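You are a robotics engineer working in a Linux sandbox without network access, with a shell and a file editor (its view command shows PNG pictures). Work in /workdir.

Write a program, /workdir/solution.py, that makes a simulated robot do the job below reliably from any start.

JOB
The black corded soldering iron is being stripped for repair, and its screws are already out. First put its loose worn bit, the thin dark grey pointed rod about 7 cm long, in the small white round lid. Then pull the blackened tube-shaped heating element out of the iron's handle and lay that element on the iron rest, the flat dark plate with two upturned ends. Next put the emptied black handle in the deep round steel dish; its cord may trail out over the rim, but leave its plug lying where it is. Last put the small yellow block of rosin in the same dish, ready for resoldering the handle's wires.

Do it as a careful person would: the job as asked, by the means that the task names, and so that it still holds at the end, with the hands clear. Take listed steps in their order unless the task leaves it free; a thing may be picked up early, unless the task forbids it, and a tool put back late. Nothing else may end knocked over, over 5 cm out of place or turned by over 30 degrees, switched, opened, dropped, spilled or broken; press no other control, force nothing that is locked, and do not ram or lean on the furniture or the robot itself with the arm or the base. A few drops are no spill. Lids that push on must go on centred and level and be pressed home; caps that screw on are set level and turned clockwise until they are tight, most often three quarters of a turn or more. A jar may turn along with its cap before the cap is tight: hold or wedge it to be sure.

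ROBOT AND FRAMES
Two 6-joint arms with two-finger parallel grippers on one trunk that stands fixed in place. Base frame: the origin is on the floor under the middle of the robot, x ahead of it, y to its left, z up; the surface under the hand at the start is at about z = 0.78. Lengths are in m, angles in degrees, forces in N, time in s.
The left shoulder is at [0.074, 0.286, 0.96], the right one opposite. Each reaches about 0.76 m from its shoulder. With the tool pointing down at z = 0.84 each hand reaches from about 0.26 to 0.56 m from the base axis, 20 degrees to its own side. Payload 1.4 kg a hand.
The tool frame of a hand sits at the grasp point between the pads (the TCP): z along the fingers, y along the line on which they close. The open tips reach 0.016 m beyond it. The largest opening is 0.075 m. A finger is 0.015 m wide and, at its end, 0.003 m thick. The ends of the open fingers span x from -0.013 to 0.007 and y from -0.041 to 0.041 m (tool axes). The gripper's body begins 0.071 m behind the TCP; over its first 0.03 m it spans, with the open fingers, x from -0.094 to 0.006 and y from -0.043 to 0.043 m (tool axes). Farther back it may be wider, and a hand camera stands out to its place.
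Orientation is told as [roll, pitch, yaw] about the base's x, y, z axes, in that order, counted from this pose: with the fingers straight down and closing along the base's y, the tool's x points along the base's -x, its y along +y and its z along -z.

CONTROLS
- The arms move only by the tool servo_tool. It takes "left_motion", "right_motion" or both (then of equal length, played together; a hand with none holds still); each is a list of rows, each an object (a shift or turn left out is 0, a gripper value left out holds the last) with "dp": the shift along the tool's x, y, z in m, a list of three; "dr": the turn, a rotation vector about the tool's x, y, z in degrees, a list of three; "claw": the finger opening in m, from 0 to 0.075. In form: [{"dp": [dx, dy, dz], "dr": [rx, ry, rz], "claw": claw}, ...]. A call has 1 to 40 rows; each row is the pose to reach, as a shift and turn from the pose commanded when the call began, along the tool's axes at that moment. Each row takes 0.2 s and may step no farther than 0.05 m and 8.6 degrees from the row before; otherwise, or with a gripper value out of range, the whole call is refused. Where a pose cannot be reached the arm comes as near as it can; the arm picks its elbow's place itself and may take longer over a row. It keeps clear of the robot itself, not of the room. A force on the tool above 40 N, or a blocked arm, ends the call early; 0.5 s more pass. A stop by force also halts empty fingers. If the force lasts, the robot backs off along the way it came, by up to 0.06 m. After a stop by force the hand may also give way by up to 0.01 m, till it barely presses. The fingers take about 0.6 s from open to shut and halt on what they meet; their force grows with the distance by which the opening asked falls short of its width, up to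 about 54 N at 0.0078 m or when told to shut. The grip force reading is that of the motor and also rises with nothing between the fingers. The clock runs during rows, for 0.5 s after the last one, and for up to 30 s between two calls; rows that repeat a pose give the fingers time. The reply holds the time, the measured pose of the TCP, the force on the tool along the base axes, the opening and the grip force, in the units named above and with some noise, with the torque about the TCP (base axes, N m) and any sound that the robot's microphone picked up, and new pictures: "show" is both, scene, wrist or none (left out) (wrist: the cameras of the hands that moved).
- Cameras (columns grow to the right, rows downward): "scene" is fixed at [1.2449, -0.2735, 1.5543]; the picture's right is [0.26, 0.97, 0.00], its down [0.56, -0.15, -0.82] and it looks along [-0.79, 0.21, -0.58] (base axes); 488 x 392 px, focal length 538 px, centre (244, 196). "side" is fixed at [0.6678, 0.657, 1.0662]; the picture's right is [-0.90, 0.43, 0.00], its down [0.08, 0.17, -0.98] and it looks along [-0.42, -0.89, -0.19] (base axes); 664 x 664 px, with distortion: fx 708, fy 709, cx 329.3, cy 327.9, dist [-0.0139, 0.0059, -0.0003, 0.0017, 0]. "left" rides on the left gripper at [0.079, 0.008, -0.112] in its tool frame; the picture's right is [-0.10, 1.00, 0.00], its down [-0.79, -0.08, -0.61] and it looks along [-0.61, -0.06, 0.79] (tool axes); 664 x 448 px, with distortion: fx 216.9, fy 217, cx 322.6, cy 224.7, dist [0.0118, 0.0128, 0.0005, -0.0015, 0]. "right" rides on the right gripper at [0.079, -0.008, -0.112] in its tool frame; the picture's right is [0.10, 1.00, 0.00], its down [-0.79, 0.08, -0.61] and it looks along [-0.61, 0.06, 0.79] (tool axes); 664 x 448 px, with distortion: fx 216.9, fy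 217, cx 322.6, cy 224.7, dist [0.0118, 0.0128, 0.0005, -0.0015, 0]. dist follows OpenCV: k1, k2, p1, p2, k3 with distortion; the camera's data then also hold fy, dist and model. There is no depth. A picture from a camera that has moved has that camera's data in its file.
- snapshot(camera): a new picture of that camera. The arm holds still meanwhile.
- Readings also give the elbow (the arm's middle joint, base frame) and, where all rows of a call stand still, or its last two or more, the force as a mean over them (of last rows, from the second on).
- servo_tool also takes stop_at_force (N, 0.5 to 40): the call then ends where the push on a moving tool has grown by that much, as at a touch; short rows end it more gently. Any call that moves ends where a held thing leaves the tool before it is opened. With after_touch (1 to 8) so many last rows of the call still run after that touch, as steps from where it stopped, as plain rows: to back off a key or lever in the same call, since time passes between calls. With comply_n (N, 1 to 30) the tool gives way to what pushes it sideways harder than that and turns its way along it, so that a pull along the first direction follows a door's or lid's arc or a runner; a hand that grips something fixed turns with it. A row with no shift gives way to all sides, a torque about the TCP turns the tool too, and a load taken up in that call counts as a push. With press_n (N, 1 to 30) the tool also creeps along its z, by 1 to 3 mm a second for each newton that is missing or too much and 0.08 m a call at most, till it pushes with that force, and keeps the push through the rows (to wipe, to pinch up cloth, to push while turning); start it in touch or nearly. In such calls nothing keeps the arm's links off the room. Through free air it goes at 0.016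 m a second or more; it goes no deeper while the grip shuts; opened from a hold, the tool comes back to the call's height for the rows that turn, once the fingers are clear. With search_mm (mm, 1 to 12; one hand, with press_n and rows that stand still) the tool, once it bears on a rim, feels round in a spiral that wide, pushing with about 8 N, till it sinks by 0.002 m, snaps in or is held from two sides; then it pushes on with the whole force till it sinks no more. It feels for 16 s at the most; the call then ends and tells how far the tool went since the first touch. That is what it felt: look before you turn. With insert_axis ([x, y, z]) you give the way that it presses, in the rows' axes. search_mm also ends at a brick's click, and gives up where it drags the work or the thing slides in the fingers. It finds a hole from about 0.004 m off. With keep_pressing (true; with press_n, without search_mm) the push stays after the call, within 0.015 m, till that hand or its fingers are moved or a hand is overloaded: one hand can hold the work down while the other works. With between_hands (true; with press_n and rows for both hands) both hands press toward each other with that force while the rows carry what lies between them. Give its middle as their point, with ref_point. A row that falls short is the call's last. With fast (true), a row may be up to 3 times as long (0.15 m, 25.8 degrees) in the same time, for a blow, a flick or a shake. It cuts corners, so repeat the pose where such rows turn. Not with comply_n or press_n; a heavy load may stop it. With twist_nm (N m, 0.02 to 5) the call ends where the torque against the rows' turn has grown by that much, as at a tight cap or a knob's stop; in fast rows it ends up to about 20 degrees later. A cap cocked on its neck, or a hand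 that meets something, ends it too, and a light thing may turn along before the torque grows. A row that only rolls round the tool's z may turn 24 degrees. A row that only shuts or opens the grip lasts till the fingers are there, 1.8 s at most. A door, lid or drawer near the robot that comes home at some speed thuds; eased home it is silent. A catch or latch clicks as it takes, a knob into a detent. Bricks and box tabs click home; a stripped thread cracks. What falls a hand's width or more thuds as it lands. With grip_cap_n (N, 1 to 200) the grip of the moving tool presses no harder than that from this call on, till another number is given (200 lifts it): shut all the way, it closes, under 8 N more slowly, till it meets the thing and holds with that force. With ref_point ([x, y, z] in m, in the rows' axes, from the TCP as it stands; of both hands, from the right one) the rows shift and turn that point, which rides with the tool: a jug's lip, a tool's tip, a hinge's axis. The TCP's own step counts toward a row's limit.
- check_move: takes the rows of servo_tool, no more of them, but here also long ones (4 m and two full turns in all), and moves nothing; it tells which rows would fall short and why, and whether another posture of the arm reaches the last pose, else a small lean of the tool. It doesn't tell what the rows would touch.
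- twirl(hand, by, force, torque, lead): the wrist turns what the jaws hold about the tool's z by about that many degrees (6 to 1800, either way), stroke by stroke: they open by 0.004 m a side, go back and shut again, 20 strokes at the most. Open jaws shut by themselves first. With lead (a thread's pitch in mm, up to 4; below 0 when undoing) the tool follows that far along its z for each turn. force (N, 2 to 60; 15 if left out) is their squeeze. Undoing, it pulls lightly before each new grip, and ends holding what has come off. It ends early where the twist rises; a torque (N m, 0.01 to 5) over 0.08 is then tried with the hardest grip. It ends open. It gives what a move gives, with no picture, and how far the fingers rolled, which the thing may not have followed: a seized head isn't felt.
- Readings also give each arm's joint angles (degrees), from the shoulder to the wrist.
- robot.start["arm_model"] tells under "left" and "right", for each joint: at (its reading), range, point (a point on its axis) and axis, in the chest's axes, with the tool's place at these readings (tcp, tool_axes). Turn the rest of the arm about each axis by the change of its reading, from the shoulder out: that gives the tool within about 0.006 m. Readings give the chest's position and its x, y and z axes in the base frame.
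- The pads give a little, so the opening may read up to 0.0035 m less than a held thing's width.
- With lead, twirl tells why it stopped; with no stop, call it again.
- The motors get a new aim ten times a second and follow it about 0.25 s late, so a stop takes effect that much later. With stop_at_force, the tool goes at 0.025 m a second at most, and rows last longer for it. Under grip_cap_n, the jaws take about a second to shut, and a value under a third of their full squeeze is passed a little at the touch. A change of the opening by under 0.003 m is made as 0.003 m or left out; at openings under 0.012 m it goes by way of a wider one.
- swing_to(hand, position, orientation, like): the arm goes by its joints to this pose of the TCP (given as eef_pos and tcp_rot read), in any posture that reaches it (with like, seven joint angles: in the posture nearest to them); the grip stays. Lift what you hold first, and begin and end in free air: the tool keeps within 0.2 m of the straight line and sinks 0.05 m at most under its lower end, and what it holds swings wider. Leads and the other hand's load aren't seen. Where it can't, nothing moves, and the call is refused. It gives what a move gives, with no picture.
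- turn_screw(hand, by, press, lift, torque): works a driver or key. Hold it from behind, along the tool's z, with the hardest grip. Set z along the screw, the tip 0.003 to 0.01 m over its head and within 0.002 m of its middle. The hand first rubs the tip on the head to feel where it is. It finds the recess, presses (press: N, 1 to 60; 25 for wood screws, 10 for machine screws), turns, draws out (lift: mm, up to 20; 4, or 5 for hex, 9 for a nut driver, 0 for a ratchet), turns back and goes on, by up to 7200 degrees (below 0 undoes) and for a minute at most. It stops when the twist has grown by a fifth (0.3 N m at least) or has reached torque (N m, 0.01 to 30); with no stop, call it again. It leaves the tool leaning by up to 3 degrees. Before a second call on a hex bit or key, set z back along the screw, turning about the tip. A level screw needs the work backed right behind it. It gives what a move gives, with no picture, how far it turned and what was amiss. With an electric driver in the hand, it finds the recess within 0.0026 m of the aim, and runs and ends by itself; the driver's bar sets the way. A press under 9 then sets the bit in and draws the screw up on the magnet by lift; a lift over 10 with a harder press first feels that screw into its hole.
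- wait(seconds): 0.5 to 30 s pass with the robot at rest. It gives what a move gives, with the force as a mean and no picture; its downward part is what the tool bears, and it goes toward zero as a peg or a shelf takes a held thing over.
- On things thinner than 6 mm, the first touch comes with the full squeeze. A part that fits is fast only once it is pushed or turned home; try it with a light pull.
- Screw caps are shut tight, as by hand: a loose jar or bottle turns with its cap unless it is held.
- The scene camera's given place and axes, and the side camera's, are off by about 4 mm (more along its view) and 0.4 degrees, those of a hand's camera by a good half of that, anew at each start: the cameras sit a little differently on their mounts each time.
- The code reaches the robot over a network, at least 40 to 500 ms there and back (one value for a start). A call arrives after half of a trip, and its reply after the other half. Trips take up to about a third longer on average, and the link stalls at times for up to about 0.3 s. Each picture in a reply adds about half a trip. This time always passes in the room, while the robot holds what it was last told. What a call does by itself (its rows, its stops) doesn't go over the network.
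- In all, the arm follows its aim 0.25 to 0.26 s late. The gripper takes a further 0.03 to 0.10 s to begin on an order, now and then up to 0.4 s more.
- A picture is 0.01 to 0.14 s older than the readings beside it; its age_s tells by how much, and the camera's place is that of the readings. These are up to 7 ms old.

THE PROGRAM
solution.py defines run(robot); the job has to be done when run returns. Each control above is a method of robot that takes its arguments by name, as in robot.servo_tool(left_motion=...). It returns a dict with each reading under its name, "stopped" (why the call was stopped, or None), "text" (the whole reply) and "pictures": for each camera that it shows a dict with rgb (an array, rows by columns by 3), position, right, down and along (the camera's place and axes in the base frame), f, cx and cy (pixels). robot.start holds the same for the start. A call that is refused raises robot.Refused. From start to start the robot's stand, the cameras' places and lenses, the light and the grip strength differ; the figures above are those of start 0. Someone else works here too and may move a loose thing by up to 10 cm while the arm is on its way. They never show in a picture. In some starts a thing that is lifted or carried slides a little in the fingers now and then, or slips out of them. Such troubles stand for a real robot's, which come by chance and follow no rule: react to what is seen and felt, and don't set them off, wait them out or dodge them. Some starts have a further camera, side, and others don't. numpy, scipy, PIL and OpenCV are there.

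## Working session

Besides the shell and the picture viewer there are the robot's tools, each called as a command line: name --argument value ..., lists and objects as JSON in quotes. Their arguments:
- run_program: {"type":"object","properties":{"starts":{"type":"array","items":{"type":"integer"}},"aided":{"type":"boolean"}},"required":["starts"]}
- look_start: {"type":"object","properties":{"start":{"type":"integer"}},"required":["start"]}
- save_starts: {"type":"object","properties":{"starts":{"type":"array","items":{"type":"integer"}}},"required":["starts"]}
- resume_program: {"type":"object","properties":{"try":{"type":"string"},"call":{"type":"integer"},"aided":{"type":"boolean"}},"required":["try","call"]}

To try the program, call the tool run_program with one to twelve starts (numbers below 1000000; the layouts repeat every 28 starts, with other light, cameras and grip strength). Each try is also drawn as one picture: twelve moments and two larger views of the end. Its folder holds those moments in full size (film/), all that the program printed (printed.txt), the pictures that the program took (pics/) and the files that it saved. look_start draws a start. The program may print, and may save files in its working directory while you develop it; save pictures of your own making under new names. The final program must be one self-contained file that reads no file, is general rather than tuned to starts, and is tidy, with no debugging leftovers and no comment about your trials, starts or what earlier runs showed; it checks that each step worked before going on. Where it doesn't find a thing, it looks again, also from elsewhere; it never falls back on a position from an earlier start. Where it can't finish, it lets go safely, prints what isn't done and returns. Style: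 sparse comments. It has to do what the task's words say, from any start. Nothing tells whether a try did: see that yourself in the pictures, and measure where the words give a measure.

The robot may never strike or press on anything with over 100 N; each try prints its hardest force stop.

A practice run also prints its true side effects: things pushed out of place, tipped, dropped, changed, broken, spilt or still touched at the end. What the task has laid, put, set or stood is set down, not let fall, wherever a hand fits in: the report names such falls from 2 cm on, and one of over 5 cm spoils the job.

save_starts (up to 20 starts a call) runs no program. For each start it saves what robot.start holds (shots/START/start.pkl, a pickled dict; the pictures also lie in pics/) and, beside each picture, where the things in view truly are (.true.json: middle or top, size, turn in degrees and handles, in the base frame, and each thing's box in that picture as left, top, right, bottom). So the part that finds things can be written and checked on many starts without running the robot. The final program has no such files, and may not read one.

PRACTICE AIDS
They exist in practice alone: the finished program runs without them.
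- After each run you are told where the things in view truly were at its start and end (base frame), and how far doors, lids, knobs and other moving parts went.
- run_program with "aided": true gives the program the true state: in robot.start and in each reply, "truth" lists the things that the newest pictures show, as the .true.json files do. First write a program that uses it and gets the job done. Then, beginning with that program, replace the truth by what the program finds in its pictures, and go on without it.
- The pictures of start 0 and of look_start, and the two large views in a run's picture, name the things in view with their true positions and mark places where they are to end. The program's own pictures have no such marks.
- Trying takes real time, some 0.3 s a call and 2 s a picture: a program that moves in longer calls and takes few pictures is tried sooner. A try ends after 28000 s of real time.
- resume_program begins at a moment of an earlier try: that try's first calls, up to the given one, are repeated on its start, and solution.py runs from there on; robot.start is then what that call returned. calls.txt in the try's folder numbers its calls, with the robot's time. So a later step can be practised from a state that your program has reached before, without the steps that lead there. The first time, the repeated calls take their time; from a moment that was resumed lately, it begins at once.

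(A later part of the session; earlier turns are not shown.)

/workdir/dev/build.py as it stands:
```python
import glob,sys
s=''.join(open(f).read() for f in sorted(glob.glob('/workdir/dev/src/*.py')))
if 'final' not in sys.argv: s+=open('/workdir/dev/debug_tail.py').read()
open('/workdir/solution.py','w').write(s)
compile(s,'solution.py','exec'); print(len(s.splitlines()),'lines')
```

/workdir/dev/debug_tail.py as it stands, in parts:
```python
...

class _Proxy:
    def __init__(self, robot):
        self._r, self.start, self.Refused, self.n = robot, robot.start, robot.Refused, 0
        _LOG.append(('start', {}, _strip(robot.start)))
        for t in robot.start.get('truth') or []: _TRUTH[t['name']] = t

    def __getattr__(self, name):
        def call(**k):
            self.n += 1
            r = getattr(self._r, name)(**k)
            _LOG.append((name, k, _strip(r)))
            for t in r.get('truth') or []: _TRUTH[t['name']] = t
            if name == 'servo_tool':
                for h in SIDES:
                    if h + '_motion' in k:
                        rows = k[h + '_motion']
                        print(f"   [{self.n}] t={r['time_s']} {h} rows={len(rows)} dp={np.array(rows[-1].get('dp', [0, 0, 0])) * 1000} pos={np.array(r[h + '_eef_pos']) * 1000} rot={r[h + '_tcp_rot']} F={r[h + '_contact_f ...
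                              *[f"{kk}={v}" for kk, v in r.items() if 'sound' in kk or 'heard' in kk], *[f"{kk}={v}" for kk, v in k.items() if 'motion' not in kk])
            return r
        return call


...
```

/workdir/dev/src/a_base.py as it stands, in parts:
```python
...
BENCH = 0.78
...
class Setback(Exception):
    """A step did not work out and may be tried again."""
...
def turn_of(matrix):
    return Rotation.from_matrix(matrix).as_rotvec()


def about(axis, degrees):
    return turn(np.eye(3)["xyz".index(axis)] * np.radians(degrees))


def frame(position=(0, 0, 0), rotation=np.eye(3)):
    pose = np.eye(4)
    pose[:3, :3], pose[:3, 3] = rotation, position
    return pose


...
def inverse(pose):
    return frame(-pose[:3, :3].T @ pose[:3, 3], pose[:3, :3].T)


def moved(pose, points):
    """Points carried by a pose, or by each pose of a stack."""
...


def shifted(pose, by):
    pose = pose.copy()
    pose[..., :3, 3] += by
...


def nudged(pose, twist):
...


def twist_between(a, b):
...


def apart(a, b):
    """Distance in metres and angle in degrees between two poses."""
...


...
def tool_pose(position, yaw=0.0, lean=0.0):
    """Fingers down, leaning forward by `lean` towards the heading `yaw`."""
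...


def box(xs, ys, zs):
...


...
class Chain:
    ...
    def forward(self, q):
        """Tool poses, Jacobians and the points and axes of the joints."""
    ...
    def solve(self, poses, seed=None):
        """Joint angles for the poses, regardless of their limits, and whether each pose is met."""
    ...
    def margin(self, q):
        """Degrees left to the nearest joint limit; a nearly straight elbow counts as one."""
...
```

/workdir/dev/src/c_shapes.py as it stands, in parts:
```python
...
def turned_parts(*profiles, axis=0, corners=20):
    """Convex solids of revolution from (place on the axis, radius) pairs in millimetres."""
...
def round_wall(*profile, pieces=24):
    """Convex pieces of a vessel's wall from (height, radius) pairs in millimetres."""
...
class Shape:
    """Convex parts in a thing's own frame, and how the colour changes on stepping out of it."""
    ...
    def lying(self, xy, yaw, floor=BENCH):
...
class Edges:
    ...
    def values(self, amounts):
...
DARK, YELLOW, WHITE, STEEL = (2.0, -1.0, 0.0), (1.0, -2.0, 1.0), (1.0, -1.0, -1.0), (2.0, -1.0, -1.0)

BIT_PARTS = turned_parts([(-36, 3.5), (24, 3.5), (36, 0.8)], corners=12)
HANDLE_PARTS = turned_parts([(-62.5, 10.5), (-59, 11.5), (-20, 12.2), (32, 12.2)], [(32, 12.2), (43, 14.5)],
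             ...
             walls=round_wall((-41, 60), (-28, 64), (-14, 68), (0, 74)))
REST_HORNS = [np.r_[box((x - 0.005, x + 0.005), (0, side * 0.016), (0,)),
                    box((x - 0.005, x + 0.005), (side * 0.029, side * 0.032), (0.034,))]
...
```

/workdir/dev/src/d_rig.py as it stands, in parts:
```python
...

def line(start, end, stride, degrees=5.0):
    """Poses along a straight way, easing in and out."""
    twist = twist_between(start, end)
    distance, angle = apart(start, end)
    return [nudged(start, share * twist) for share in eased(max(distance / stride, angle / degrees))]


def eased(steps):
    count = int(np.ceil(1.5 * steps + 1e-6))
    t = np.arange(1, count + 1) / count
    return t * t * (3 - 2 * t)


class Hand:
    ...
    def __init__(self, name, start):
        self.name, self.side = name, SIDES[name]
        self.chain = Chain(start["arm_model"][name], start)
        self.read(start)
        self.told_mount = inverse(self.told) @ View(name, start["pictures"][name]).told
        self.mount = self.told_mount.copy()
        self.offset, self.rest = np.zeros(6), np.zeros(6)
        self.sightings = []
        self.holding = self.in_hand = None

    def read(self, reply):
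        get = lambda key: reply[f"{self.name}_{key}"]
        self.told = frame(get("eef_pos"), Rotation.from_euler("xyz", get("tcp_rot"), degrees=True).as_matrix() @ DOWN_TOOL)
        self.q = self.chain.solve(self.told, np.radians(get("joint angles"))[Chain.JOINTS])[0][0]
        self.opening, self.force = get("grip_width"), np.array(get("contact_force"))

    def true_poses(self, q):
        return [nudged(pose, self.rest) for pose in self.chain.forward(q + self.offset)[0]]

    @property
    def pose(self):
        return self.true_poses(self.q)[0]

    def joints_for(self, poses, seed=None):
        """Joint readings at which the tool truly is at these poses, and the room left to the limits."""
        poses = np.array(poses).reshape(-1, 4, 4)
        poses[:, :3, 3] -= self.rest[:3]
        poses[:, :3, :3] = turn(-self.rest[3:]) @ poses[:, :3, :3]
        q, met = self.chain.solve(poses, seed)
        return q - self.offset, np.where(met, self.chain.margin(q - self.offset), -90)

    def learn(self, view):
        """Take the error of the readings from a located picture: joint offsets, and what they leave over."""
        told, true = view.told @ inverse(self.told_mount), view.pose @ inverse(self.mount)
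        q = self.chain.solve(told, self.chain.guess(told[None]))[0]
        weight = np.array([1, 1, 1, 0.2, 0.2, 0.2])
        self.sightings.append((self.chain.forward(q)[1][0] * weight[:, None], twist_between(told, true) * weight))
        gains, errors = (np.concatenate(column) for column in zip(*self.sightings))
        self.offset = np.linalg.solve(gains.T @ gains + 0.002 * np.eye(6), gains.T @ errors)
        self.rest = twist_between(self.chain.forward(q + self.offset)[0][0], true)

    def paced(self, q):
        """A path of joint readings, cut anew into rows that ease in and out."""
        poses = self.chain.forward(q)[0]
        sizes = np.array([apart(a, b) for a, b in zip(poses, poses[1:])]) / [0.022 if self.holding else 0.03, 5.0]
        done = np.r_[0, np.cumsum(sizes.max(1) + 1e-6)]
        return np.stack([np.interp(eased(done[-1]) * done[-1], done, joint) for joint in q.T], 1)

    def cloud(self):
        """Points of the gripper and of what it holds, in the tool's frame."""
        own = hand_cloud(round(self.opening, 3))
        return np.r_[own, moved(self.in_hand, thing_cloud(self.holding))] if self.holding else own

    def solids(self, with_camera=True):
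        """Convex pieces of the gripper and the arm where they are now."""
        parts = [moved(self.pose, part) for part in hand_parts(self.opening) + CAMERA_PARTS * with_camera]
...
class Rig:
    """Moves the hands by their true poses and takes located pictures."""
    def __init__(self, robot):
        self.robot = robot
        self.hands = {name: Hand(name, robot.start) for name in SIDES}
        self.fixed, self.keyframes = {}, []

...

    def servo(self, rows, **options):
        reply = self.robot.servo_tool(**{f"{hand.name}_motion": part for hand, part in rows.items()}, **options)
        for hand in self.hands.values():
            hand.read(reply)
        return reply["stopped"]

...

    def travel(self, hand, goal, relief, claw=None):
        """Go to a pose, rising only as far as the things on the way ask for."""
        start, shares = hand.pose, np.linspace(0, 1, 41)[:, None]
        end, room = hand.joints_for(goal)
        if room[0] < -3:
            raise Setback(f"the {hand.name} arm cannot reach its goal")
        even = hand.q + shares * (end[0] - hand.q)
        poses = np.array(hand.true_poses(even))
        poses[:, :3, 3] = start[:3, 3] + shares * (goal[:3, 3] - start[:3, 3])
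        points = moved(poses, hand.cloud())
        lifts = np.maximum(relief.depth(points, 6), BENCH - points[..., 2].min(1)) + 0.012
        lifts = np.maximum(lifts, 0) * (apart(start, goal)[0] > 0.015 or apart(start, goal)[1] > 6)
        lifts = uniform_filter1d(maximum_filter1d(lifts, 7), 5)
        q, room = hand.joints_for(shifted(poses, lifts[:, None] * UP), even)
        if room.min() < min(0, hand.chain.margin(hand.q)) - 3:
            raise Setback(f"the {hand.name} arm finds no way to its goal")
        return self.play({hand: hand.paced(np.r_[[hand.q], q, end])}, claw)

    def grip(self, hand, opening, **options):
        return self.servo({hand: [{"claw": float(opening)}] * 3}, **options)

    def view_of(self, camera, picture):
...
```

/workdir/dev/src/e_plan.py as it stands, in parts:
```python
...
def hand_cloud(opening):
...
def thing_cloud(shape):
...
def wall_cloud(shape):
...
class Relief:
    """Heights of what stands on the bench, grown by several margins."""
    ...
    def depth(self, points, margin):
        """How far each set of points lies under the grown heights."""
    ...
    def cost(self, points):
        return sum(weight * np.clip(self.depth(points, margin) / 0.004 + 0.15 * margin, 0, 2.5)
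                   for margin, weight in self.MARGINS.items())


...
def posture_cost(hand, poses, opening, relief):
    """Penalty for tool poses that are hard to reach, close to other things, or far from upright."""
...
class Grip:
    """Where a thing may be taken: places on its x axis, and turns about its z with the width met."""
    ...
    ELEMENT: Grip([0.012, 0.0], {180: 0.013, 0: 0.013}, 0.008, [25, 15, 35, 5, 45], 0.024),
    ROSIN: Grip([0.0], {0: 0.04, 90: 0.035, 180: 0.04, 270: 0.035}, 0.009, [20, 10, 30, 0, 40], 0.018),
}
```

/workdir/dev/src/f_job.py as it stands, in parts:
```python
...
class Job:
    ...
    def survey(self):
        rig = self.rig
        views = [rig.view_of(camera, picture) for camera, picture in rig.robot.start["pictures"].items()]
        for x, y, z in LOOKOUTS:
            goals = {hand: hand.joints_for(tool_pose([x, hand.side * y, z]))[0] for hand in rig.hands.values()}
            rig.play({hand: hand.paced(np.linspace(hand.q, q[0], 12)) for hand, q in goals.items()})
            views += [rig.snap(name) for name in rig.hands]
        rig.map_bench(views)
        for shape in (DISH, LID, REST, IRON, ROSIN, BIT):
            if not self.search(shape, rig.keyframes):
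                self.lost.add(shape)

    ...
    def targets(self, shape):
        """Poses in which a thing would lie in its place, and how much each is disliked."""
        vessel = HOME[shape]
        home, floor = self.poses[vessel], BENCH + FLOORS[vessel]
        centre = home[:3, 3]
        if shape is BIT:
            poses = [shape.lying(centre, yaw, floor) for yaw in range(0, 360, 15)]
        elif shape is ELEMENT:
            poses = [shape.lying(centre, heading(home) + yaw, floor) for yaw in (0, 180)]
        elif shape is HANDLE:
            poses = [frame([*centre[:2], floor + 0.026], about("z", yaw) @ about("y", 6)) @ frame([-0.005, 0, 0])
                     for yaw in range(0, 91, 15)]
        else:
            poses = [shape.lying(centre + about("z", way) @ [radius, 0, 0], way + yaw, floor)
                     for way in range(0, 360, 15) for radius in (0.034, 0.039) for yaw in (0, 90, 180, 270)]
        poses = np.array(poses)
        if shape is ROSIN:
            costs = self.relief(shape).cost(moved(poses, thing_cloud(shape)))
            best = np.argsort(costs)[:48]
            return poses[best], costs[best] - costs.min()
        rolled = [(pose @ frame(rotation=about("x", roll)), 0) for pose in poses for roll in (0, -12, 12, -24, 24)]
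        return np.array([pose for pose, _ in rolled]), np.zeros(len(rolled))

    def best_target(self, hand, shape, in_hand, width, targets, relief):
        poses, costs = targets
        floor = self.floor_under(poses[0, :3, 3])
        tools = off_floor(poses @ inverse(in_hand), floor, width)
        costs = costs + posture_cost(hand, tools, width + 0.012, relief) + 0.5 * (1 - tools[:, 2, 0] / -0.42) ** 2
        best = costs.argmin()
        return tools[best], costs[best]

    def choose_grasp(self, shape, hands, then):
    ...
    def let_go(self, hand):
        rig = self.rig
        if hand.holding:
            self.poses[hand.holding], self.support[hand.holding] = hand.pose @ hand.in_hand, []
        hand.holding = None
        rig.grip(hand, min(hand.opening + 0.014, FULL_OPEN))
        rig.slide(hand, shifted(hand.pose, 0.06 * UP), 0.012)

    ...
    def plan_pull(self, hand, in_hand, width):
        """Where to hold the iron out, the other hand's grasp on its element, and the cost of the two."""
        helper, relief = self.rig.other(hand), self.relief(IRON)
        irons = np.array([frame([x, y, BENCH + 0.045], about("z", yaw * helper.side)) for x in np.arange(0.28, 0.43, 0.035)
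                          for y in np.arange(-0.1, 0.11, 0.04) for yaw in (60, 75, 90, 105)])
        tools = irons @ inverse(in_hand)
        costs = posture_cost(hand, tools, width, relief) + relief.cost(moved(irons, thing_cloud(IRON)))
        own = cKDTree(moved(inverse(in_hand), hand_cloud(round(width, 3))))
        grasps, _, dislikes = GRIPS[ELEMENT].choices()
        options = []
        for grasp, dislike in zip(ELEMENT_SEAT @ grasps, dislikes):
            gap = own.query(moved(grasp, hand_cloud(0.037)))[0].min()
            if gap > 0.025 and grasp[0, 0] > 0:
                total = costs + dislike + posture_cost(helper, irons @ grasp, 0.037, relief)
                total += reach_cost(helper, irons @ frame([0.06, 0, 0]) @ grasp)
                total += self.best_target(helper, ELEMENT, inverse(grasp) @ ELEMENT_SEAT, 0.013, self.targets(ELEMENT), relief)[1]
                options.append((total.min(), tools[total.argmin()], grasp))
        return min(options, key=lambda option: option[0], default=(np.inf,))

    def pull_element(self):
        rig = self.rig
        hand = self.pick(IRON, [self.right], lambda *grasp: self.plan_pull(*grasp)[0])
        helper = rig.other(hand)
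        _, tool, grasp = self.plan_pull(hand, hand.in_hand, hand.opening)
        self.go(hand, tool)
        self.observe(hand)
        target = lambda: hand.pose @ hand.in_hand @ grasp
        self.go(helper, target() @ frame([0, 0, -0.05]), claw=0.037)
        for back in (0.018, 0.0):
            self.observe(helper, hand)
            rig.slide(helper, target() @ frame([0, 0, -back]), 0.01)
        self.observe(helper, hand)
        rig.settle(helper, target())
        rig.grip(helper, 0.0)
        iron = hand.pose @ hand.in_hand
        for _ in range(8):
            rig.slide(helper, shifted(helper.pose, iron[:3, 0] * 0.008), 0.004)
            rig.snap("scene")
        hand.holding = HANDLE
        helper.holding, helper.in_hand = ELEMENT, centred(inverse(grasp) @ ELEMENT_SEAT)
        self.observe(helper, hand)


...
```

```bash
cd /workdir; python3 - <<'E'
p='dev/src/c_shapes.py'; s=open(p).read()
a=s.index('BIT_PARTS ='); b=s.index('REST_HORNS =')
s=s[:a]+'''BIT_PARTS = turned_parts([(-36, 3.5), (26, 3.5), (36, 0.8)], corners=12)
HANDLE_PARTS = turned_parts([(-61, 11), (-20, 12.5), (41, 12.5)], [(41, 12.5), (51.5, 17.5)], [(51.5, 20.3), (62.5, 20.3)])
ELEMENT_PARTS = turned_parts([(-38.5, 18), (-37, 18)], [(-37, 6.9), (46, 6.9)])
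ELEMENT_STUB = turned_parts([(-46.5, 7), (-38.5, 7)])
ELEMENT_SEAT = frame([0.1013, 0, 0])
CORD_STUB = turned_parts([(-77, 3), (-61, 4.5)], corners=8)
BALL = turned_parts([(4.2 * np.cos(a), 4.2 * np.sin(a)) for a in np.radians([5, 45, 90, 135, 175])], axis=2, corners=12)[0]
ROSIN_PARTS = [(box((-0.0133, 0.0133), (-0.0153, 0.0153), (-0.0038, 0.0038))[:, None] + BALL).reshape(-1, 3)]

BIT = Shape("bit", BIT_PARTS, DARK, 0.0035)
IRON = Shape("iron", HANDLE_PARTS + [moved(ELEMENT_SEAT, ELEMENT_PARTS[1])], DARK, 0.016, 4, unseen=CORD_STUB)
HANDLE = Shape("handle", HANDLE_PARTS, DARK, 0.016, 4, unseen=CORD_STUB)
ELEMENT = Shape("element", ELEMENT_PARTS, DARK, 0.0125, -7.5, unseen=ELEMENT_STUB, any_edge=0.3)
ROSIN = Shape("rosin", ROSIN_PARTS, YELLOW, 0.008, symmetry=180)
LID = Shape("lid", turned_parts([(-10, 37), (-0.7, 43.3)], axis=2, corners=40), WHITE, 0.01, symmetry=1,
            walls=round_wall((-8, 37), (0, 42)))
DISH = Shape("dish", turned_parts([(-1, 75.4)], axis=2, corners=48), STEEL, 0.042, symmetry=1, any_edge=0.5,
             walls=round_wall((-40, 60), (-30, 64), (0, 73), (0, 75)))
'''+s[b:]
open(p,'w').write(s)

p='dev/src/d_rig.py'; s=open(p).read()
s=s.replace('''        self.sightings = []
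''','''        self.sightings = []
        self.aim = self.told.copy()
        self.friction, self.sag = np.radians([0.2, 0.7, 0.45, 0.45, 0.25, 0.25]), np.zeros(6)
''')
a=s.index('    def paced('); b=s.index('    def cloud(')
s=s[:a]+'''    @property
    def lag(self):
        return self.chain.solve(self.aim, self.q)[0][0] - self.q

    def aims_for(self, path, keep_load):
        """Joint commands that lead the readings along a path in spite of the joints' friction."""
        lead = self.lag - self.sag
        band = 0.6 * self.friction if keep_load else self.friction
        low, high = (np.minimum(-band, lead), np.maximum(band, lead)) if keep_load else (-band, band)
        aims = [self.q + self.lag]
        for before, q in zip(np.r_[[self.q], path], path):
            lead = np.clip(lead + 3 * (q - before), low, high)
            aims.append(q + lead + self.sag)
        return np.array(aims), lead / self.friction

    def learn_friction(self, leads):
        """Set the friction and sag by how far the arm trails at the end of a free move."""
        error = np.clip(self.lag - self.sag - leads * self.friction, -0.012, 0.012)
        self.friction = np.clip(self.friction + 0.2 * error * leads, 0.001, 0.04)
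        self.sag += 0.3 * error

    def paced(self, q, stride):
        """Poses along a path of joint angles, cut anew into rows that ease in and out."""
        poses = self.chain.forward(q)[0]
        sizes = np.array([apart(a, b) for a, b in zip(poses, poses[1:])]) / [stride, 5.0]
        done = np.r_[0, np.cumsum(sizes.max(1) + 1e-6)]
        return self.chain.forward(np.stack([np.interp(eased(done[-1]) * done[-1], done, joint) for joint in q.T], 1))[0]

'''+s[b:]
a=s.index('    def servo('); b=s.index('    def travel(')
s=s[:a]+'''    def servo(self, paths, claw=None, **options):
        """Command poses (a path for each hand); gives why the call stopped early, if it did."""
        rows = {}
        for hand, path in paths.items():
            steps = inverse(hand.aim) @ path
            rows[f"{hand.name}_motion"] = [
                {"dp": step[:3, 3].tolist(), "dr": np.degrees(turn_of(step[:3, :3])).tolist(),
                 **({} if claw is None else {"claw": float(claw)})} for step in steps]
        reply = self.robot.servo_tool(**rows, **options)
        for hand in self.hands.values():
            hand.read(reply)
        for hand, path in paths.items():
            hand.aim = hand.told.copy() if reply["stopped"] else path[-1]
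        self.heard = reply.get("heard") or ""
        return reply["stopped"]

    def play(self, joints, stride=0.03, keep_load=False, **options):
        """Run through joint readings (a path for each hand)."""
        aims = {hand: hand.aims_for(q, keep_load) for hand, q in joints.items()}
        paths = {hand: hand.paced(q, stride) for hand, (q, _) in aims.items()}
        count = max(map(len, paths.values()))
        for first in range(0, count, 40):
            index = np.arange(first, min(first + 40, count))
            stopped = self.servo({hand: path[np.minimum(index, len(path) - 1)] for hand, path in paths.items()}, **options)
            if stopped:
                return stopped
        for hand, (_, leads) in aims.items():
            if not keep_load:
                hand.learn_friction(leads)
        return None

    def slide(self, hand, goal, stride=0.015, **options):
        q, room = hand.joints_for(line(hand.pose, goal), hand.q)
        if room.min() < min(0, hand.chain.margin(hand.q)) - 3:
            raise Setback(f"the {hand.name} arm cannot follow its way")
        return self.play({hand: q}, stride, **options)

    def settle(self, hand, goal, within=0.0012):
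        for _ in range(3):
            distance, angle = apart(hand.pose, goal)
            if distance < within and angle < 1 or self.slide(hand, goal, keep_load=True):
                break

'''+s[b:]
s=s.replace("return self.play({hand: hand.paced(np.r_[[hand.q], q, end])}, claw)","return self.play({hand: np.r_[q, end]}, 0.022 if hand.holding else 0.03, claw=claw)")
s=s.replace('''        return self.servo({hand: [{"claw": float(opening)}] * 3}, **options)
''','''        """Move the fingers, with the arm's command eased back to where the arm is."""
        lag = hand.sag + np.clip(hand.lag - hand.sag, -0.4 * hand.friction, 0.4 * hand.friction)
        if np.abs(hand.lag - lag).max() > 0.012:
            self.servo({hand: hand.paced(np.array([hand.q + hand.lag, hand.q + lag]), 0.015)})
        return self.servo({hand: hand.chain.forward([hand.q + lag] * 3)[0]}, opening, **options)
''')
a=s.index('def line('); b=s.index('def eased')
s=s[:a]+'''def line(start, end):
    return [nudged(start, share * twist_between(start, end)) for share in np.arange(1, 9) / 8]


'''+s[b:]
s=s.replace("self.fixed, self.keyframes = {}, []","self.fixed, self.keyframes, self.heard = {}, [], \"\"")
open(p,'w').write(s)

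p='dev/src/f_job.py'; s=open(p).read()
s=s.replace("rig.play({hand: hand.paced(np.linspace(hand.q, q[0], 12)) for hand, q in goals.items()})","rig.play({hand: np.linspace(hand.q, q[0], 12) for hand, q in goals.items()})")
s=s.replace('''frame([*centre[:2], floor + 0.026], about("z", yaw) @ about("y", 6)) @ frame([-0.005, 0, 0])''','''frame([*centre[:2], floor + 0.03], about("z", yaw) @ about("y", 10)) @ frame([-0.005, 0, 0])''')
s=s.replace("BENCH + 0.045], about","BENCH + 0.06], about")
s=s.replace('''        costs = costs + posture_cost(hand, tools, width + 0.012, relief) + 0.5 * (1 - tools[:, 2, 0] / -0.42) ** 2
''','''        costs = costs + posture_cost(hand, tools, width + 0.012, relief) + 0.5 * (1 - tools[:, 2, 0] / -0.42) ** 2
        if hand.holding is shape:
            costs += 0.15 * (3 - np.einsum("nij,ij->n", tools[:, :3, :3], hand.pose[:3, :3])) ** 0.5
''')
a=s.index('        iron = hand.pose @ hand.in_hand\n'); b=s.index('        hand.holding = HANDLE')
s=s[:a]+'''        axis = (hand.pose @ hand.in_hand)[:3, 0]
        outward = {hand: -axis, helper: axis}
        began = {h: h.pose for h in outward}
        spread = 0.0
        for _ in range(16):
            goals = {h: h.joints_for(shifted(began[h], way * (spread / 2 + 0.007)), h.q)[0] for h, way in outward.items()}
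            stopped = rig.play(goals, 0.006, keep_load=True)
            before, spread = spread, sum((h.pose[:3, 3] - began[h][:3, 3]) @ way for h, way in outward.items())
            if stopped or spread - before > 0.013 or rig.heard:
                break
        rig.play({h: h.joints_for(shifted(began[h], way * 0.03), h.q)[0] for h, way in outward.items()}, 0.015)
'''+s[b:]
open(p,'w').write(s)
E
cat > dev/t3.py <<'E'
exec(open('/workdir/dev/lib.py').read())
dish=DISH.lying([0.55,0],0)
H=frame([0.55,0,BENCH+0.0315],about('y',10))@frame([-0.005,0,0])
rel=Relief([moved(dish,wall_cloud(DISH)),moved(H,wall_cloud(HANDLE))])
for d in (0.03,0.034,0.038):
  for dx in (-0.015,0,0.01):
    p=ROSIN.lying([0.55+dx,d],90,BENCH+0.0015)
    print(d,dx,rel.cost(moved(p,thing_cloud(ROSIN))).round(1),[[round(float(rel.cost(moved(p@tool_pose([0,0,0],yaw,lean)@frame([0,0,-0.009]),hand_cloud(0.052)))),1) for lean in (0,10,20,30,40)] for yaw in (0,180)])
im=np.clip((rel.grown[0][225:325,250:350]-BENCH)/0.06*255,0,255).astype('u1')
cv2.imwrite('dev/m1.png',cv2.resize(im,None,fx=5,fy=5,interpolation=0))
E
python3 dev/t3.py
```

```text
0.03 -0.015 20.0 [[20.0, 20.0, 20.0, 20.0, 20.0], [20.0, 20.0, 20.0, 20.0, 20.0]]
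0.03 0 20.0 [[18.8, 5.0, 20.0, 20.0, 20.0], [20.0, 20.0, 20.0, 13.2, 20.0]]
0.03 0.01 20.0 [[20.0, 16.8, 20.0, 20.0, 20.0], [20.0, 20.0, 20.0, 20.0, 20.0]]
0.034 -0.015 12.4 [[20.0, 20.0, 20.0, 20.0, 20.0], [20.0, 20.0, 20.0, 20.0, 20.0]]
0.034 0 5.0 [[20.0, 11.3, 6.6, 20.0, 20.0], [20.0, 20.0, 11.3, 18.5, 20.0]]
0.034 0.01 5.0 [[20.0, 19.9, 16.1, 20.0, 20.0], [20.0, 20.0, 20.0, 20.0, 20.0]]
0.038 -0.015 20.0 [[20.0, 20.0, 20.0, 20.0, 20.0], [20.0, 20.0, 20.0, 20.0, 20.0]]
0.038 0 4.8 [[20.0, 16.8, 4.5, 20.0, 20.0], [20.0, 20.0, 13.0, 20.0, 20.0]]
0.038 0.01 14.1 [[20.0, 20.0, 20.0, 18.7, 20.0], [20.0, 19.1, 20.0, 20.0, 20.0]]
```

```bash
cd /workdir; python3 - <<'E'
p='dev/src/f_job.py'; s=open(p).read()
s=s.replace("for way in range(0, 360, 15) for radius in (0.034, 0.039) for yaw in (0, 90, 180, 270)]","for way in range(0, 360, 6) for radius in (0.031, 0.034, 0.037, 0.04) for yaw in (0, 90, 180, 270)]")
s=s.replace("best = np.argsort(costs)[:48]","best = np.argsort(costs)[:120]")
s=s.replace("posture_cost(hand, tools, width + 0.012, relief)","posture_cost(hand, tools, width + 0.008, relief)")
s=s.replace("hand.opening + 0.014","hand.opening + 0.011")
open(p,'w').write(s)
p='dev/src/e_plan.py'; s=open(p).read()
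s=s.replace("ROSIN: Grip([0.0], {0: 0.04, 90: 0.035, 180: 0.04, 270: 0.035}, 0.009, [20, 10, 30, 0, 40], 0.018)","ROSIN: Grip([0.0], {0: 0.039, 90: 0.035, 180: 0.039, 270: 0.035}, 0.0125, [20, 14, 26, 5, 35], 0.018)")
s=s.replace("np.clip(self.depth(points, margin) / 0.004 + 0.15 * margin, 0, 2.5)","np.log1p(np.maximum(self.depth(points, margin) / 0.004 + 0.15 * margin, 0))")
open(p,'w').write(s)
p='dev/debug_tail.py'; s=open(p).read()
s=s.replace('''{r['stopped'] or ''}",''','''{r['stopped'] or ''}{_miss(h, r)}",''')
s=s.replace("class _Proxy:",'''_GOAL = {}
def _miss(h, r):
    g = _GOAL.pop(h, None)
    return '' if g is None else f" miss={(np.array(r[h + '_eef_pos']) - g) * 1000}"


_play = Rig.play
def _played(rig, joints, *a, **k):
    for hand, q in joints.items(): _GOAL[hand.name] = hand.chain.forward(q[-1])[0][0, :3, 3]
    return _play(rig, joints, *a, **k)
Rig.play = _played


class _Proxy:''')
s=s.replace(" dp={np.array(rows[-1].get('dp', [0, 0, 0])) * 1000}","")
open(p,'w').write(s)
E
python3 dev/t2.py; python3 dev/build.py
```

```text
0 bit left 0.64 0.34 [0.2939 0.0009 0.7969] yaw -0 lean 5 roll 0 -> [0.4905 0.1245 0.7984] yaw -90 lean 5 roll 0 0.1
  iron 2.51 1.39 [ 0.304  -0.0765  0.7981] yaw -31 lean 19 roll 0 -> [ 0.2675 -0.1217  0.8439] yaw 60 lean 15 roll -0 | helper [0.3389 0.0021 0.8466] yaw -120 lean 35 roll 0 1.1
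  element 1.23 [0.3639 0.2195 0.7988] yaw -0 lean 43 roll 0
  handle 0.83 [ 0.5007 -0.0604  0.8204] yaw -2 lean 5 roll 12
0 rosin right 4.2 4.2 [ 0.2515 -0.1829  0.7997] yaw 90 lean 20 roll 0 -> [ 0.534  -0.1006  0.8012] yaw 96 lean 20 roll 0 0.6
1 bit left 0.12 0.12 [ 0.3393 -0.0021  0.7972] yaw -0 lean 15 roll 0 -> [0.5344 0.1231 0.7987] yaw -45 lean 15 roll 0 0.1
  iron 0.6 0.14 [ 0.352  -0.0786  0.7974] yaw -32 lean 39 roll 0 -> [ 0.2732 -0.1254  0.8433] yaw 75 lean 35 roll -0 | helper [0.3102 0.0127 0.8473] yaw -105 lean 25 roll -0 1.4
  element 0.14 [0.4135 0.2174 0.7997] yaw 0 lean 32 roll 0
  handle 0.0 [ 0.5488 -0.0603  0.8202] yaw -0 lean 25 roll -0
1 rosin right 16.33 15.97 [ 0.3003 -0.1889  0.7982] yaw 91 lean 35 roll 0 -> [ 0.5744 -0.1043  0.7997] yaw 84 lean 35 roll 0 0.4
2 bit left 0.11 0.11 [0.3386 0.0977 0.7972] yaw -0 lean 15 roll 0 -> [0.5382 0.2242 0.7987] yaw -90 lean 15 roll 0 0.1
  iron 0.6 0.14 [0.3504 0.0202 0.7974] yaw -32 lean 39 roll -0 -> [ 0.2732 -0.1254  0.8433] yaw 75 lean 35 roll -0 | helper [0.3102 0.0127 0.8473] yaw -105 lean 25 roll -0 1.5
  element 0.14 [0.4127 0.3169 0.7997] yaw -0 lean 32 roll 0
  handle 2.23 [0.562  0.0114 0.8199] yaw 64 lean 22 roll -24
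2 rosin left 5.54 5.54 [ 0.2989 -0.0785  0.7997] yaw -90 lean 20 roll 0 -> [0.5449 0.0612 0.8012] yaw -36 lean 20 roll 0 0.5
3 bit left 0.11 0.11 [0.3403 0.0522 0.7972] yaw 0 lean 15 roll 0 -> [0.5399 0.1789 0.7987] yaw -90 lean 15 roll 0 0.1
  iron 0.6 0.14 [ 0.3519 -0.0248  0.7974] yaw -32 lean 39 roll -0 -> [ 0.2732 -0.1254  0.8433] yaw 75 lean 35 roll 0 | helper [0.3102 0.0127 0.8473] yaw -105 lean 25 roll 0 1.6
  element 0.14 [0.4141 0.2713 0.7997] yaw -0 lean 32 roll 0
  handle 0.02 [ 0.5537 -0.0238  0.8202] yaw 30 lean 25 roll 0
3 rosin left 8.02 7.96 [ 0.3011 -0.1222  0.7992] yaw -90 lean 26 roll 0 -> [0.5587 0.0282 0.8007] yaw -60 lean 26 roll 0 0.5
1397 lines
```

run_program --starts '[1,0,2]' --aided true

```text
start 1: the program ran to its end; ended at 349 s after 212 calls; force stops 0; side effects: none; picture: runs/006_start1/film.png
truly, at the start (base frame, m): old soldering bit middle [0.346, 0.0, 0.783], turned -90.0 degrees; cloudy tub lid middle [0.54, 0.12, 0.785], turned -90.0 degrees; soldering iron middle [0.375, -0.091, 0.796], turned 58.0 degrees; steel parts dish middle [0.58, -0.06, 0.801], turned -90.0 degrees; block of rosin middle [0.3, -0.18, 0.788], turned -90.0 degrees; iron heating element middle [0.461, -0.144, 0.803], turned 58.0 degrees; soldering iron cord middle [0.468, -0.249, 0.773]; soldering iron rest middle [0.43, 0.22, 0.8], turned -90.0 degrees; fan capacitor middle [0.676, 0.121, 0.849], turned -90.0 degrees; new pointed soldering bit middle [0.586, 0.3, 0.783], turned -90.0 degrees
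truly, at the end (base frame, m): old soldering bit middle [0.54, 0.122, 0.787], turned -90.0 degrees; cloudy tub lid middle [0.539, 0.122, 0.785], turned -90.0 degrees; soldering iron middle [0.577, -0.063, 0.819], turned 105.0 degrees; steel parts dish middle [0.58, -0.06, 0.801], turned -90.0 degrees; block of rosin middle [0.578, -0.031, 0.802], turned -72.0 degrees; iron heating element middle [0.43, 0.223, 0.796], turned -89.0 degrees; soldering iron rest middle [0.43, 0.22, 0.8], turned -90.0 degrees; soldering iron cord middle [0.513, -0.266, 0.779]; spare heating element middle [0.578, 0.359, 0.793], turned 60.0 degrees; new pointed soldering bit middle [0.586, 0.3, 0.783], turned -90.0 degrees; stick of solder middle [0.59, 0.42, 0.782], turned -84.0 degrees; spare fuse carrier middle [0.683, 0.31, 0.787], turned -80.0 degrees; fan capacitor middle [0.676, 0.121, 0.849], turned -90.0 degrees
truly, parts that move: amplifier treble knob turns from -135 (shut) to 135 (open) degrees: -0 at the start, -0 to -0 on the way, -0 at the end; amplifier bass knob turns from -135 (shut) to 135 (open) degrees: -0 at the start, -0 to -0 on the way, -0 at the end; test board main switch turns from -8 (shut) to 8 (open) degrees: -8 at the start, -8 to -8 on the way, -8 at the end
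=1 pos=[566.2 -24.4 846.5] rot=[1.2, -38.2, -72.9] F=[8.2, -4.9, -1.0] w=34.0  miss=[ -4.7   1.4 -15.1]
     look[190] left located=True shift=[ 0.1  0.2 -0.9] 0.1deg keys=15
       HELD rosin [564.2 -28.5 827.7] h=18 s=-1 err=[-0.8 -2.5  0.7] [0.39] in_hand [-1.   0.  11.8] -0.0
   [193] t=313.6 left rows=2 pos=[570.7 -25.2 862.2] rot=[2.6, -39.3, -74.1] F=[-2.2, 0.6, -1.1] w=34.0  miss=[-0.2  1.4 -0.3]
     look[194] left located=True shift=[ 0.1 -0.1  0.2] 0.0deg keys=15
       HELD rosin [569.2 -30.  843.4] h=18 s=0 err=[-0.8 -3.   0.4] [0.44] in_hand [-1.3  0.  12.1] -0.0
   [197] t=320.2 left rows=13 pos=[570.8 -28.4 820.4] rot=[3.0, -39.3, -74.2] F=[-4.8, 2.1, 1.6] w=34.0  miss=[-0.  -2.1  7. ]
     look[198] left located=True shift=[2.3 3.  1.9] 0.3deg keys=15
   [199] t=322.7 left rows=2 pos=[572.1 -29.7 820.2] rot=[3.3, -39.6, -74.4] F=[-5.4, 2.9, 3.7] w=34.0  miss=[ 3.6 -0.4  9.7]
   [200] t=324.1 left rows=2 pos=[572.2 -30.8 819.9] rot=[3.3, -40.0, -74.6] F=[-4.3, 3.6, 6.5] w=34.0  miss=[ 3.7 -1.5  9.4]
   [201] t=325.3 left rows=1 pos=[572.3 -31.3 818.9] rot=[2.9, -39.8, -74.5] F=[-11.1, 6.2, 7.4] w=34.0  miss=[ 3.8 -2.   8.4]
   [202] t=329.5 left rows=16 pos=[574.3 -32.  820.5] rot=[3.1, -40.4, -74.5] F=[7.3, -2.9, 5.9] w=34.0  miss=[ 5.8 -2.7 14. ]
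     look[203] left located=True shift=[0.4 0.7 0.1] 0.1deg keys=15
       lid [539.3 121.1 790. ] h=0 s=0 err=[ 0.3 -0.9] [0.81, 0.81] 
       bit [541.2 119.2 787.1] h=-0 s=0 err=[ 1.2 -2.8  0.1] [0.83, 0.83] 
       handle [575.8 -67.6 821.6] h=19 s=-9 err=[-1.2 -4.6  2.6] [0.37, 0.14, 0.28, 0.24, 0.11, 0.12, 0.19] LOST
       HELD rosin [576.2 -34.9 806.4] h=18 s=0 err=[-0.8 -4.9  3.4] [0.35] in_hand [-4.6  0.  10.9] -0.0
   [206] t=334.4 left rows=2 pos=[575.1 -31.8 822.1] rot=[3.2, -40.5, -74.5] F=[-9.2, 4.5, -0.6] w=34.0 
   [207] t=336.0 left rows=3 pos=[576.5 -32.  821.9] rot=[3.5, -40.5, -74.9] F=[-1.6, 0.4, 0.4] w=44.9 
   [208] t=338.6 left rows=8 pos=[571.8 -29.4 867.2] rot=[1.8, -39.1, -73.9] F=[-1.3, 1.4, -2.6] w=44.9  miss=[ -4.9   2.7 -14.7]
     look[209] left located=True shift=[-2.  -0.5 -1.7] 0.0deg keys=15
       handle [575.8 -67.6 821.6] h=19 s=-9 err=[-1.2 -4.6  2.6] [0.38, 0.23, 0.39, 0.16, 0.2, 0.18, 0.18] LOST
       rosin [582.7 -50.6 788. ] h=107 s=0 err=[  4.7 -19.6 -14. ] [0.19, 0.15, 0.44, 0.41, -0.0, 0.03, 0.03] 
   [212] t=348.4 left rows=25 pos=[293.8 309.6 977.7] rot=[-0.5, -3.7, 0.0] F=[3.6, -0.7, 1.4] w=44.9  miss=[0.6 1.3 1.7]
cpu 54 calls 213 pictures 126

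start 0: the program ran to its end; ended at 245 s after 195 calls; force stops 0; side effects: none; picture: runs/006_start0/film.png
truly, at the start (base frame, m): old soldering bit middle [0.296, 0.0, 0.783], turned -90.0 degrees; cloudy tub lid middle [0.49, 0.12, 0.785], turned -90.0 degrees; soldering iron middle [0.325, -0.091, 0.796], turned 58.0 degrees; steel parts dish middle [0.53, -0.06, 0.801], turned -90.0 degrees; block of rosin middle [0.25, -0.18, 0.788], turned -90.0 degrees; iron heating element middle [0.411, -0.144, 0.803], turned 58.0 degrees; soldering iron cord middle [0.418, -0.249, 0.773]; soldering iron rest middle [0.38, 0.22, 0.8], turned -90.0 degrees; fan capacitor middle [0.626, 0.121, 0.849], turned -90.0 degrees; mains transformer middle [0.62, 0.127, 0.81], turned -79.0 degrees; new pointed soldering bit middle [0.536, 0.3, 0.783], turned -90.0 degrees; old toothbrush middle [0.686, -0.224, 0.787], turned -68.0 degrees
truly, at the end (base frame, m): old soldering bit middle [0.49, 0.119, 0.787], turned -30.0 degrees; cloudy tub lid middle [0.489, 0.121, 0.785], turned -90.0 degrees; soldering iron middle [0.529, -0.066, 0.819], turned 120.0 degrees; steel parts dish middle [0.53, -0.06, 0.801], turned -90.0 degrees; block of rosin middle [0.516, -0.031, 0.802], turned -60.0 degrees; iron heating element middle [0.384, 0.22, 0.796], turned -90.0 degrees; soldering iron rest middle [0.38, 0.22, 0.8], turned -90.0 degrees; soldering iron cord middle [0.468, -0.279, 0.778]; spare heating element middle [0.528, 0.359, 0.793], turned 60.0 degrees; new pointed soldering bit middle [0.536, 0.3, 0.783], turned -90.0 degrees; stick of solder middle [0.54, 0.42, 0.782], turned -84.0 degrees; spare fuse carrier middle [0.633, 0.31, 0.787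], turned -80.0 degrees; fan capacitor middle [0.626, 0.121, 0.849], turned -90.0 degrees; mains transformer middle [0.62, 0.127, 0.81], turned -79.0 degrees; amplifier bass knob middle [0.69, 0.319, 0.826], turned to -0.0 degrees (shut -135.0, open 135.0); amplifier treble knob middle [0.69, 0.263, 0.826], turned to -0.0 degrees (shut -135.0, open 135.0)
truly, parts that move: amplifier treble knob turns from -135 (shut) to 135 (open) degrees: -0 at the start, -0 to -0 on the way, -0 at the end; amplifier bass knob turns from -135 (shut) to 135 (open) degrees: -0 at the start, -0 to -0 on the way, -0 at the end; test bulb switch turns from -11 (shut) to 11 (open) degrees: -11 at the start, -11 to -11 on the way, -11 at the end; test board main switch turns from -8 (shut) to 8 (open) degrees: -8 at the start, -8 to -8 on the way, -8 at the end
shift=[-0.2  0.1  0.3] 0.1deg keys=15
       element [381.4 214.7 792.5] h=180 s=-7 err=[-2.6 -5.3 -3.5] [0.39, 0.17, 0.36, 0.31, 0.19, 0.15, 0.27] LOST
       HELD rosin [510.9 -29.6 840.6] h=30 s=0 err=[-1.1  1.4  0.6] [0.38] in_hand [ 1.   0.  11.9] 0.0
   [177] t=220.0 left rows=2 pos=[510.5 -28.5 858.4] rot=[-1.2, -26.0, -57.9] F=[1.2, -1.9, -0.2] w=33.9  miss=[-1.1  0.3  0.7]
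   [178] t=220.8 left rows=1 pos=[512.3 -30.1 858.8] rot=[-1.6, -26.1, -57.8] F=[-7.6, 5.2, -1.4] w=33.9  miss=[ 0.7 -1.3  1.1]
   [179] t=221.7 left rows=1 pos=[512.  -29.9 857.5] rot=[-1.4, -26.0, -57.6] F=[9.5, -5.3, 0.0] w=33.9  miss=[ 0.4 -1.1 -0.2]
   [180] t=224.8 left rows=12 pos=[513.  -29.3 816.8] rot=[-1.0, -26.3, -57.8] F=[2.7, -2.5, 5.1] w=33.9  miss=[ 1.2 -0.3  8.2]
     look[181] left located=True shift=[0.6 0.4 1. ] 0.1deg keys=15
   [182] t=226.5 left rows=2 pos=[512.4 -30.2 816. ] rot=[-1.2, -26.4, -57.8] F=[-10.0, 6.0, 5.1] w=33.9  miss=[ 1.1 -0.9  9.4]
   [183] t=227.4 left rows=1 pos=[512.2 -31.2 815.9] rot=[-1.1, -26.5, -57.9] F=[3.5, -2.0, 8.5] w=33.9  miss=[ 0.9 -1.9  9.3]
   [184] t=228.2 left rows=1 pos=[512.7 -30.2 815.1] rot=[-1.1, -26.5, -57.8] F=[-5.6, 3.9, 11.2] w=33.9  miss=[ 1.4 -0.9  8.5]
   [185] t=232.1 left rows=16 pos=[512.7 -31.4 816.4] rot=[-1.1, -26.7, -57.9] F=[-1.4, 1.5, 6.1] w=33.9  miss=[ 1.4 -2.  13.8]
     look[186] left located=True shift=[1.2 1.7 0.6] 0.2deg keys=15
       element [381.6 214.3 792.5] h=-180 s=-7 err=[-2.4 -5.7 -3.5] [0.46, 0.46] 
       handle [524.1 -65.  818.6] h=34 s=-7 err=[-4.9  1.  -0.4] [0.52] 
       HELD rosin [515.2 -30.6 804. ] h=30 s=0 err=[-1.8  1.4 -0. ] [0.26] in_hand [ 1.   0.  11.9] 0.0
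   [189] t=234.7 left rows=2 pos=[512.7 -32.2 817. ] rot=[-1.1, -26.8, -58.0] F=[-7.1, 4.9, 1.5] w=33.9 
   [190] t=236.0 left rows=3 pos=[512.6 -32.  816.4] rot=[-1.2, -26.8, -58.0] F=[-5.6, 4.3, 1.2] w=44.9 
   [191] t=238.5 left rows=9 pos=[513.2 -31.2 876.8] rot=[-0.7, -27.2, -58.2] F=[-1.9, 2.0, -1.6] w=44.9  miss=[0.9 0.6 0.4]
     look[192] left located=True shift=[-0.3 -0.4 -1.8] 0.1deg keys=15
       element [381.6 214.6 792.5] h=-180 s=-7 err=[-2.4 -5.4 -3.5] [0.46, 0.46] 
       handle [526.3 -65.5 818.6] h=28 s=-7 err=[-2.7  0.5 -0.4] [0.51] 
       rosin [515.2 -30.6 804. ] h=30 s=0 err=[-0.8  0.4  2. ] [0.15, 0.26, 0.07, 0.03, 0.08, 0.03, 0.0] LOST
   [195] t=245.4 left rows=22 pos=[289.3 305.9 981.2] rot=[-0.3, 0.2, 1.6] F=[1.1, -1.1, -0.8] w=44.9  miss=[-2.9  0.2 -0.9]
cpu 49 calls 196 pictures 114

start 2: the program ran to its end; ended at 265 s after 212 calls; force stops 0; side effects: none; picture: runs/006_start2/film.png
truly, at the start (base frame, m): old soldering bit middle [0.346, 0.1, 0.783], turned -90.0 degrees; cloudy tub lid middle [0.54, 0.22, 0.785], turned -90.0 degrees; soldering iron middle [0.375, 0.009, 0.796], turned 58.0 degrees; steel parts dish middle [0.58, 0.04, 0.801], turned -90.0 degrees; block of rosin middle [0.3, -0.08, 0.788], turned -90.0 degrees; iron heating element middle [0.461, -0.044, 0.803], turned 58.0 degrees; soldering iron rest middle [0.43, 0.32, 0.8], turned -90.0 degrees; soldering iron cord middle [0.468, -0.149, 0.773]; fan capacitor middle [0.676, 0.221, 0.849], turned -90.0 degrees; mains transformer middle [0.67, 0.227, 0.81], turned -79.0 degrees; new pointed soldering bit middle [0.586, 0.4, 0.783], turned -90.0 degrees
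truly, at the end (base frame, m): old soldering bit middle [0.54, 0.221, 0.787], turned -89.0 degrees; cloudy tub lid middle [0.539, 0.22, 0.785], turned -90.0 degrees; soldering iron middle [0.584, 0.03, 0.819], turned 125.0 degrees; steel parts dish middle [0.58, 0.039, 0.801], turned -88.0 degrees; block of rosin middle [0.558, 0.054, 0.802], turned -29.0 degrees; iron heating element middle [0.431, 0.323, 0.796], turned -89.0 degrees; soldering iron rest middle [0.43, 0.32, 0.8], turned -90.0 degrees; soldering iron cord middle [0.521, -0.182, 0.779]; new pointed soldering bit middle [0.586, 0.4, 0.783], turned -90.0 degrees; spare heating element middle [0.578, 0.459, 0.793], turned 60.0 degrees; stick of solder middle [0.59, 0.52, 0.782], turned -84.0 degrees; fan capacitor middle [0.676, 0.221, 0.849], turned -90.0 degrees; mains transformer middle [0.67, 0.227, 0.81], turned -79.0 degrees; spare fuse carrier middle [0.683, 0.41, 0.787], turned -80.0 degrees
truly, parts that move: amplifier treble knob turns from -135 (shut) to 135 (open) degrees: -0 at the start, -0 to -0 on the way, -0 at the end; amplifier bass knob turns from -135 (shut) to 135 (open) degrees: -0 at the start, -0 to -0 on the way, -0 at the end; amplifier volume knob turns from -135 (shut) to 135 (open) degrees: -0 at the start, -0 to -0 on the way, -0 at the end; test board main switch turns from -8 (shut) to 8 (open) degrees: -8 at the start, -8 to -8 on the way, -8 at the end
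   look[191] left located=True shift=[-1.8 -2.9  3. ] 0.9deg keys=15
       dish [580.4  36.9 822. ] h=0 s=0 err=[-0.6 -3.1] [0.68, 0.68] 
       handle [582.6  36.6 822.2] h=60 s=-8 err=[-0.4  4.6  3.2] [0.25, 0.25, 0.13, 0.15, 0.15, 0.25, 0.11] LOST
       HELD rosin [547.4  52.2 847.4] h=59 s=-1 err=[-2.6 -0.8  2.4] [0.27] in_hand [-0.5 -0.  10.4] 0.0
   [194] t=238.3 left rows=1 pos=[546.4  57.1 853.3] rot=[1.7, -20.8, -32.6] F=[3.2, -1.4, 0.9] w=34.1  miss=[-1.3 -0.8 -0.2]
   [195] t=239.3 left rows=1 pos=[548.   59.1 849.5] rot=[2.0, -21.0, -32.6] F=[10.1, -4.8, 1.2] w=34.1  miss=[ 0.3  1.2 -4. ]
   [196] t=240.2 left rows=1 pos=[547.6  57.6 854.2] rot=[1.9, -21.0, -32.6] F=[8.0, -4.6, 0.1] w=34.1  miss=[-0.1 -0.3  0.7]
   [197] t=243.2 left rows=12 pos=[547.8  58.1 813.6] rot=[1.8, -21.1, -32.8] F=[3.6, -2.1, 5.6] w=34.1  miss=[0.1 0.2 9.1]
     look[198] left located=True shift=[0.1 0.6 0.4] 0.1deg keys=15
   [199] t=245.0 left rows=2 pos=[547.4  56.8 812.9] rot=[1.9, -21.7, -32.9] F=[-0.7, 1.6, 8.4] w=34.1  miss=[-0.2 -0.5  9.9]
   [200] t=245.9 left rows=1 pos=[553.5  54.8 813. ] rot=[1.9, -23.0, -32.6] F=[-12.8, 6.6, 8.7] w=34.1  miss=[ 5.9 -2.5 10. ]
   [201] t=246.9 left rows=2 pos=[553.4  54.2 812.6] rot=[1.8, -22.3, -32.6] F=[1.2, 0.1, 7.8] w=34.1  miss=[ 5.8 -3.1  9.6]
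   [202] t=251.0 left rows=17 pos=[553.4  53.3 813.7] rot=[1.9, -23.2, -32.9] F=[0.6, -1.3, 7.0] w=34.1  miss=[ 5.8 -4.  14.7]
     look[203] left located=True shift=[1.2 1.6 0.4] 0.2deg keys=15
       handle [582.6  36.6 822.2] h=60 s=-8 err=[-1.4  5.6  3.2] [0.32, 0.21, 0.28, 0.3, 0.15, 0.25, 0.2] LOST
       HELD rosin [555.7  52.8 804.6] h=60 s=-0 err=[-3.3 -1.2  1.6] [0.22] in_hand [-0.5 -0.  10.4] 0.0
   [206] t=254.1 left rows=2 pos=[553.6  53.2 814. ] rot=[1.9, -23.3, -32.8] F=[-4.9, 2.5, 2.7] w=34.1 
   [207] t=255.4 left rows=3 pos=[554.   55.8 812.8] rot=[2.1, -23.2, -32.6] F=[2.9, -0.8, 3.2] w=45.1 
   [208] t=258.1 left rows=10 pos=[553.6  55.9 872.4] rot=[2.1, -23.2, -32.7] F=[-3.0, 1.3, -1.1] w=45.1  miss=[-0.4  0.1 -0.4]
     look[209] left located=True shift=[-0.4  0.  -1.3] 0.2deg keys=15
       handle [582.6  36.6 822.2] h=60 s=-8 err=[-1.4  6.6  3.2] [0.3, 0.24, 0.06, 0.26, 0.14, 0.2, 0.2] LOST
       rosin [555.7  52.8 804.6] h=60 s=-0 err=[-2.3 -1.2  2.6] [0.18, 0.06, 0.27, 0.07, 0.05, 0.06, 0.07] LOST
   [212] t=265.1 left rows=20 pos=[288.2 310.5 979.4] rot=[0.6, 0.0, -2.7] F=[6.0, -0.8, 1.7] w=45.1  miss=[-4.  -1.2 -1.4]
cpu 52 calls 213 pictures 117
```

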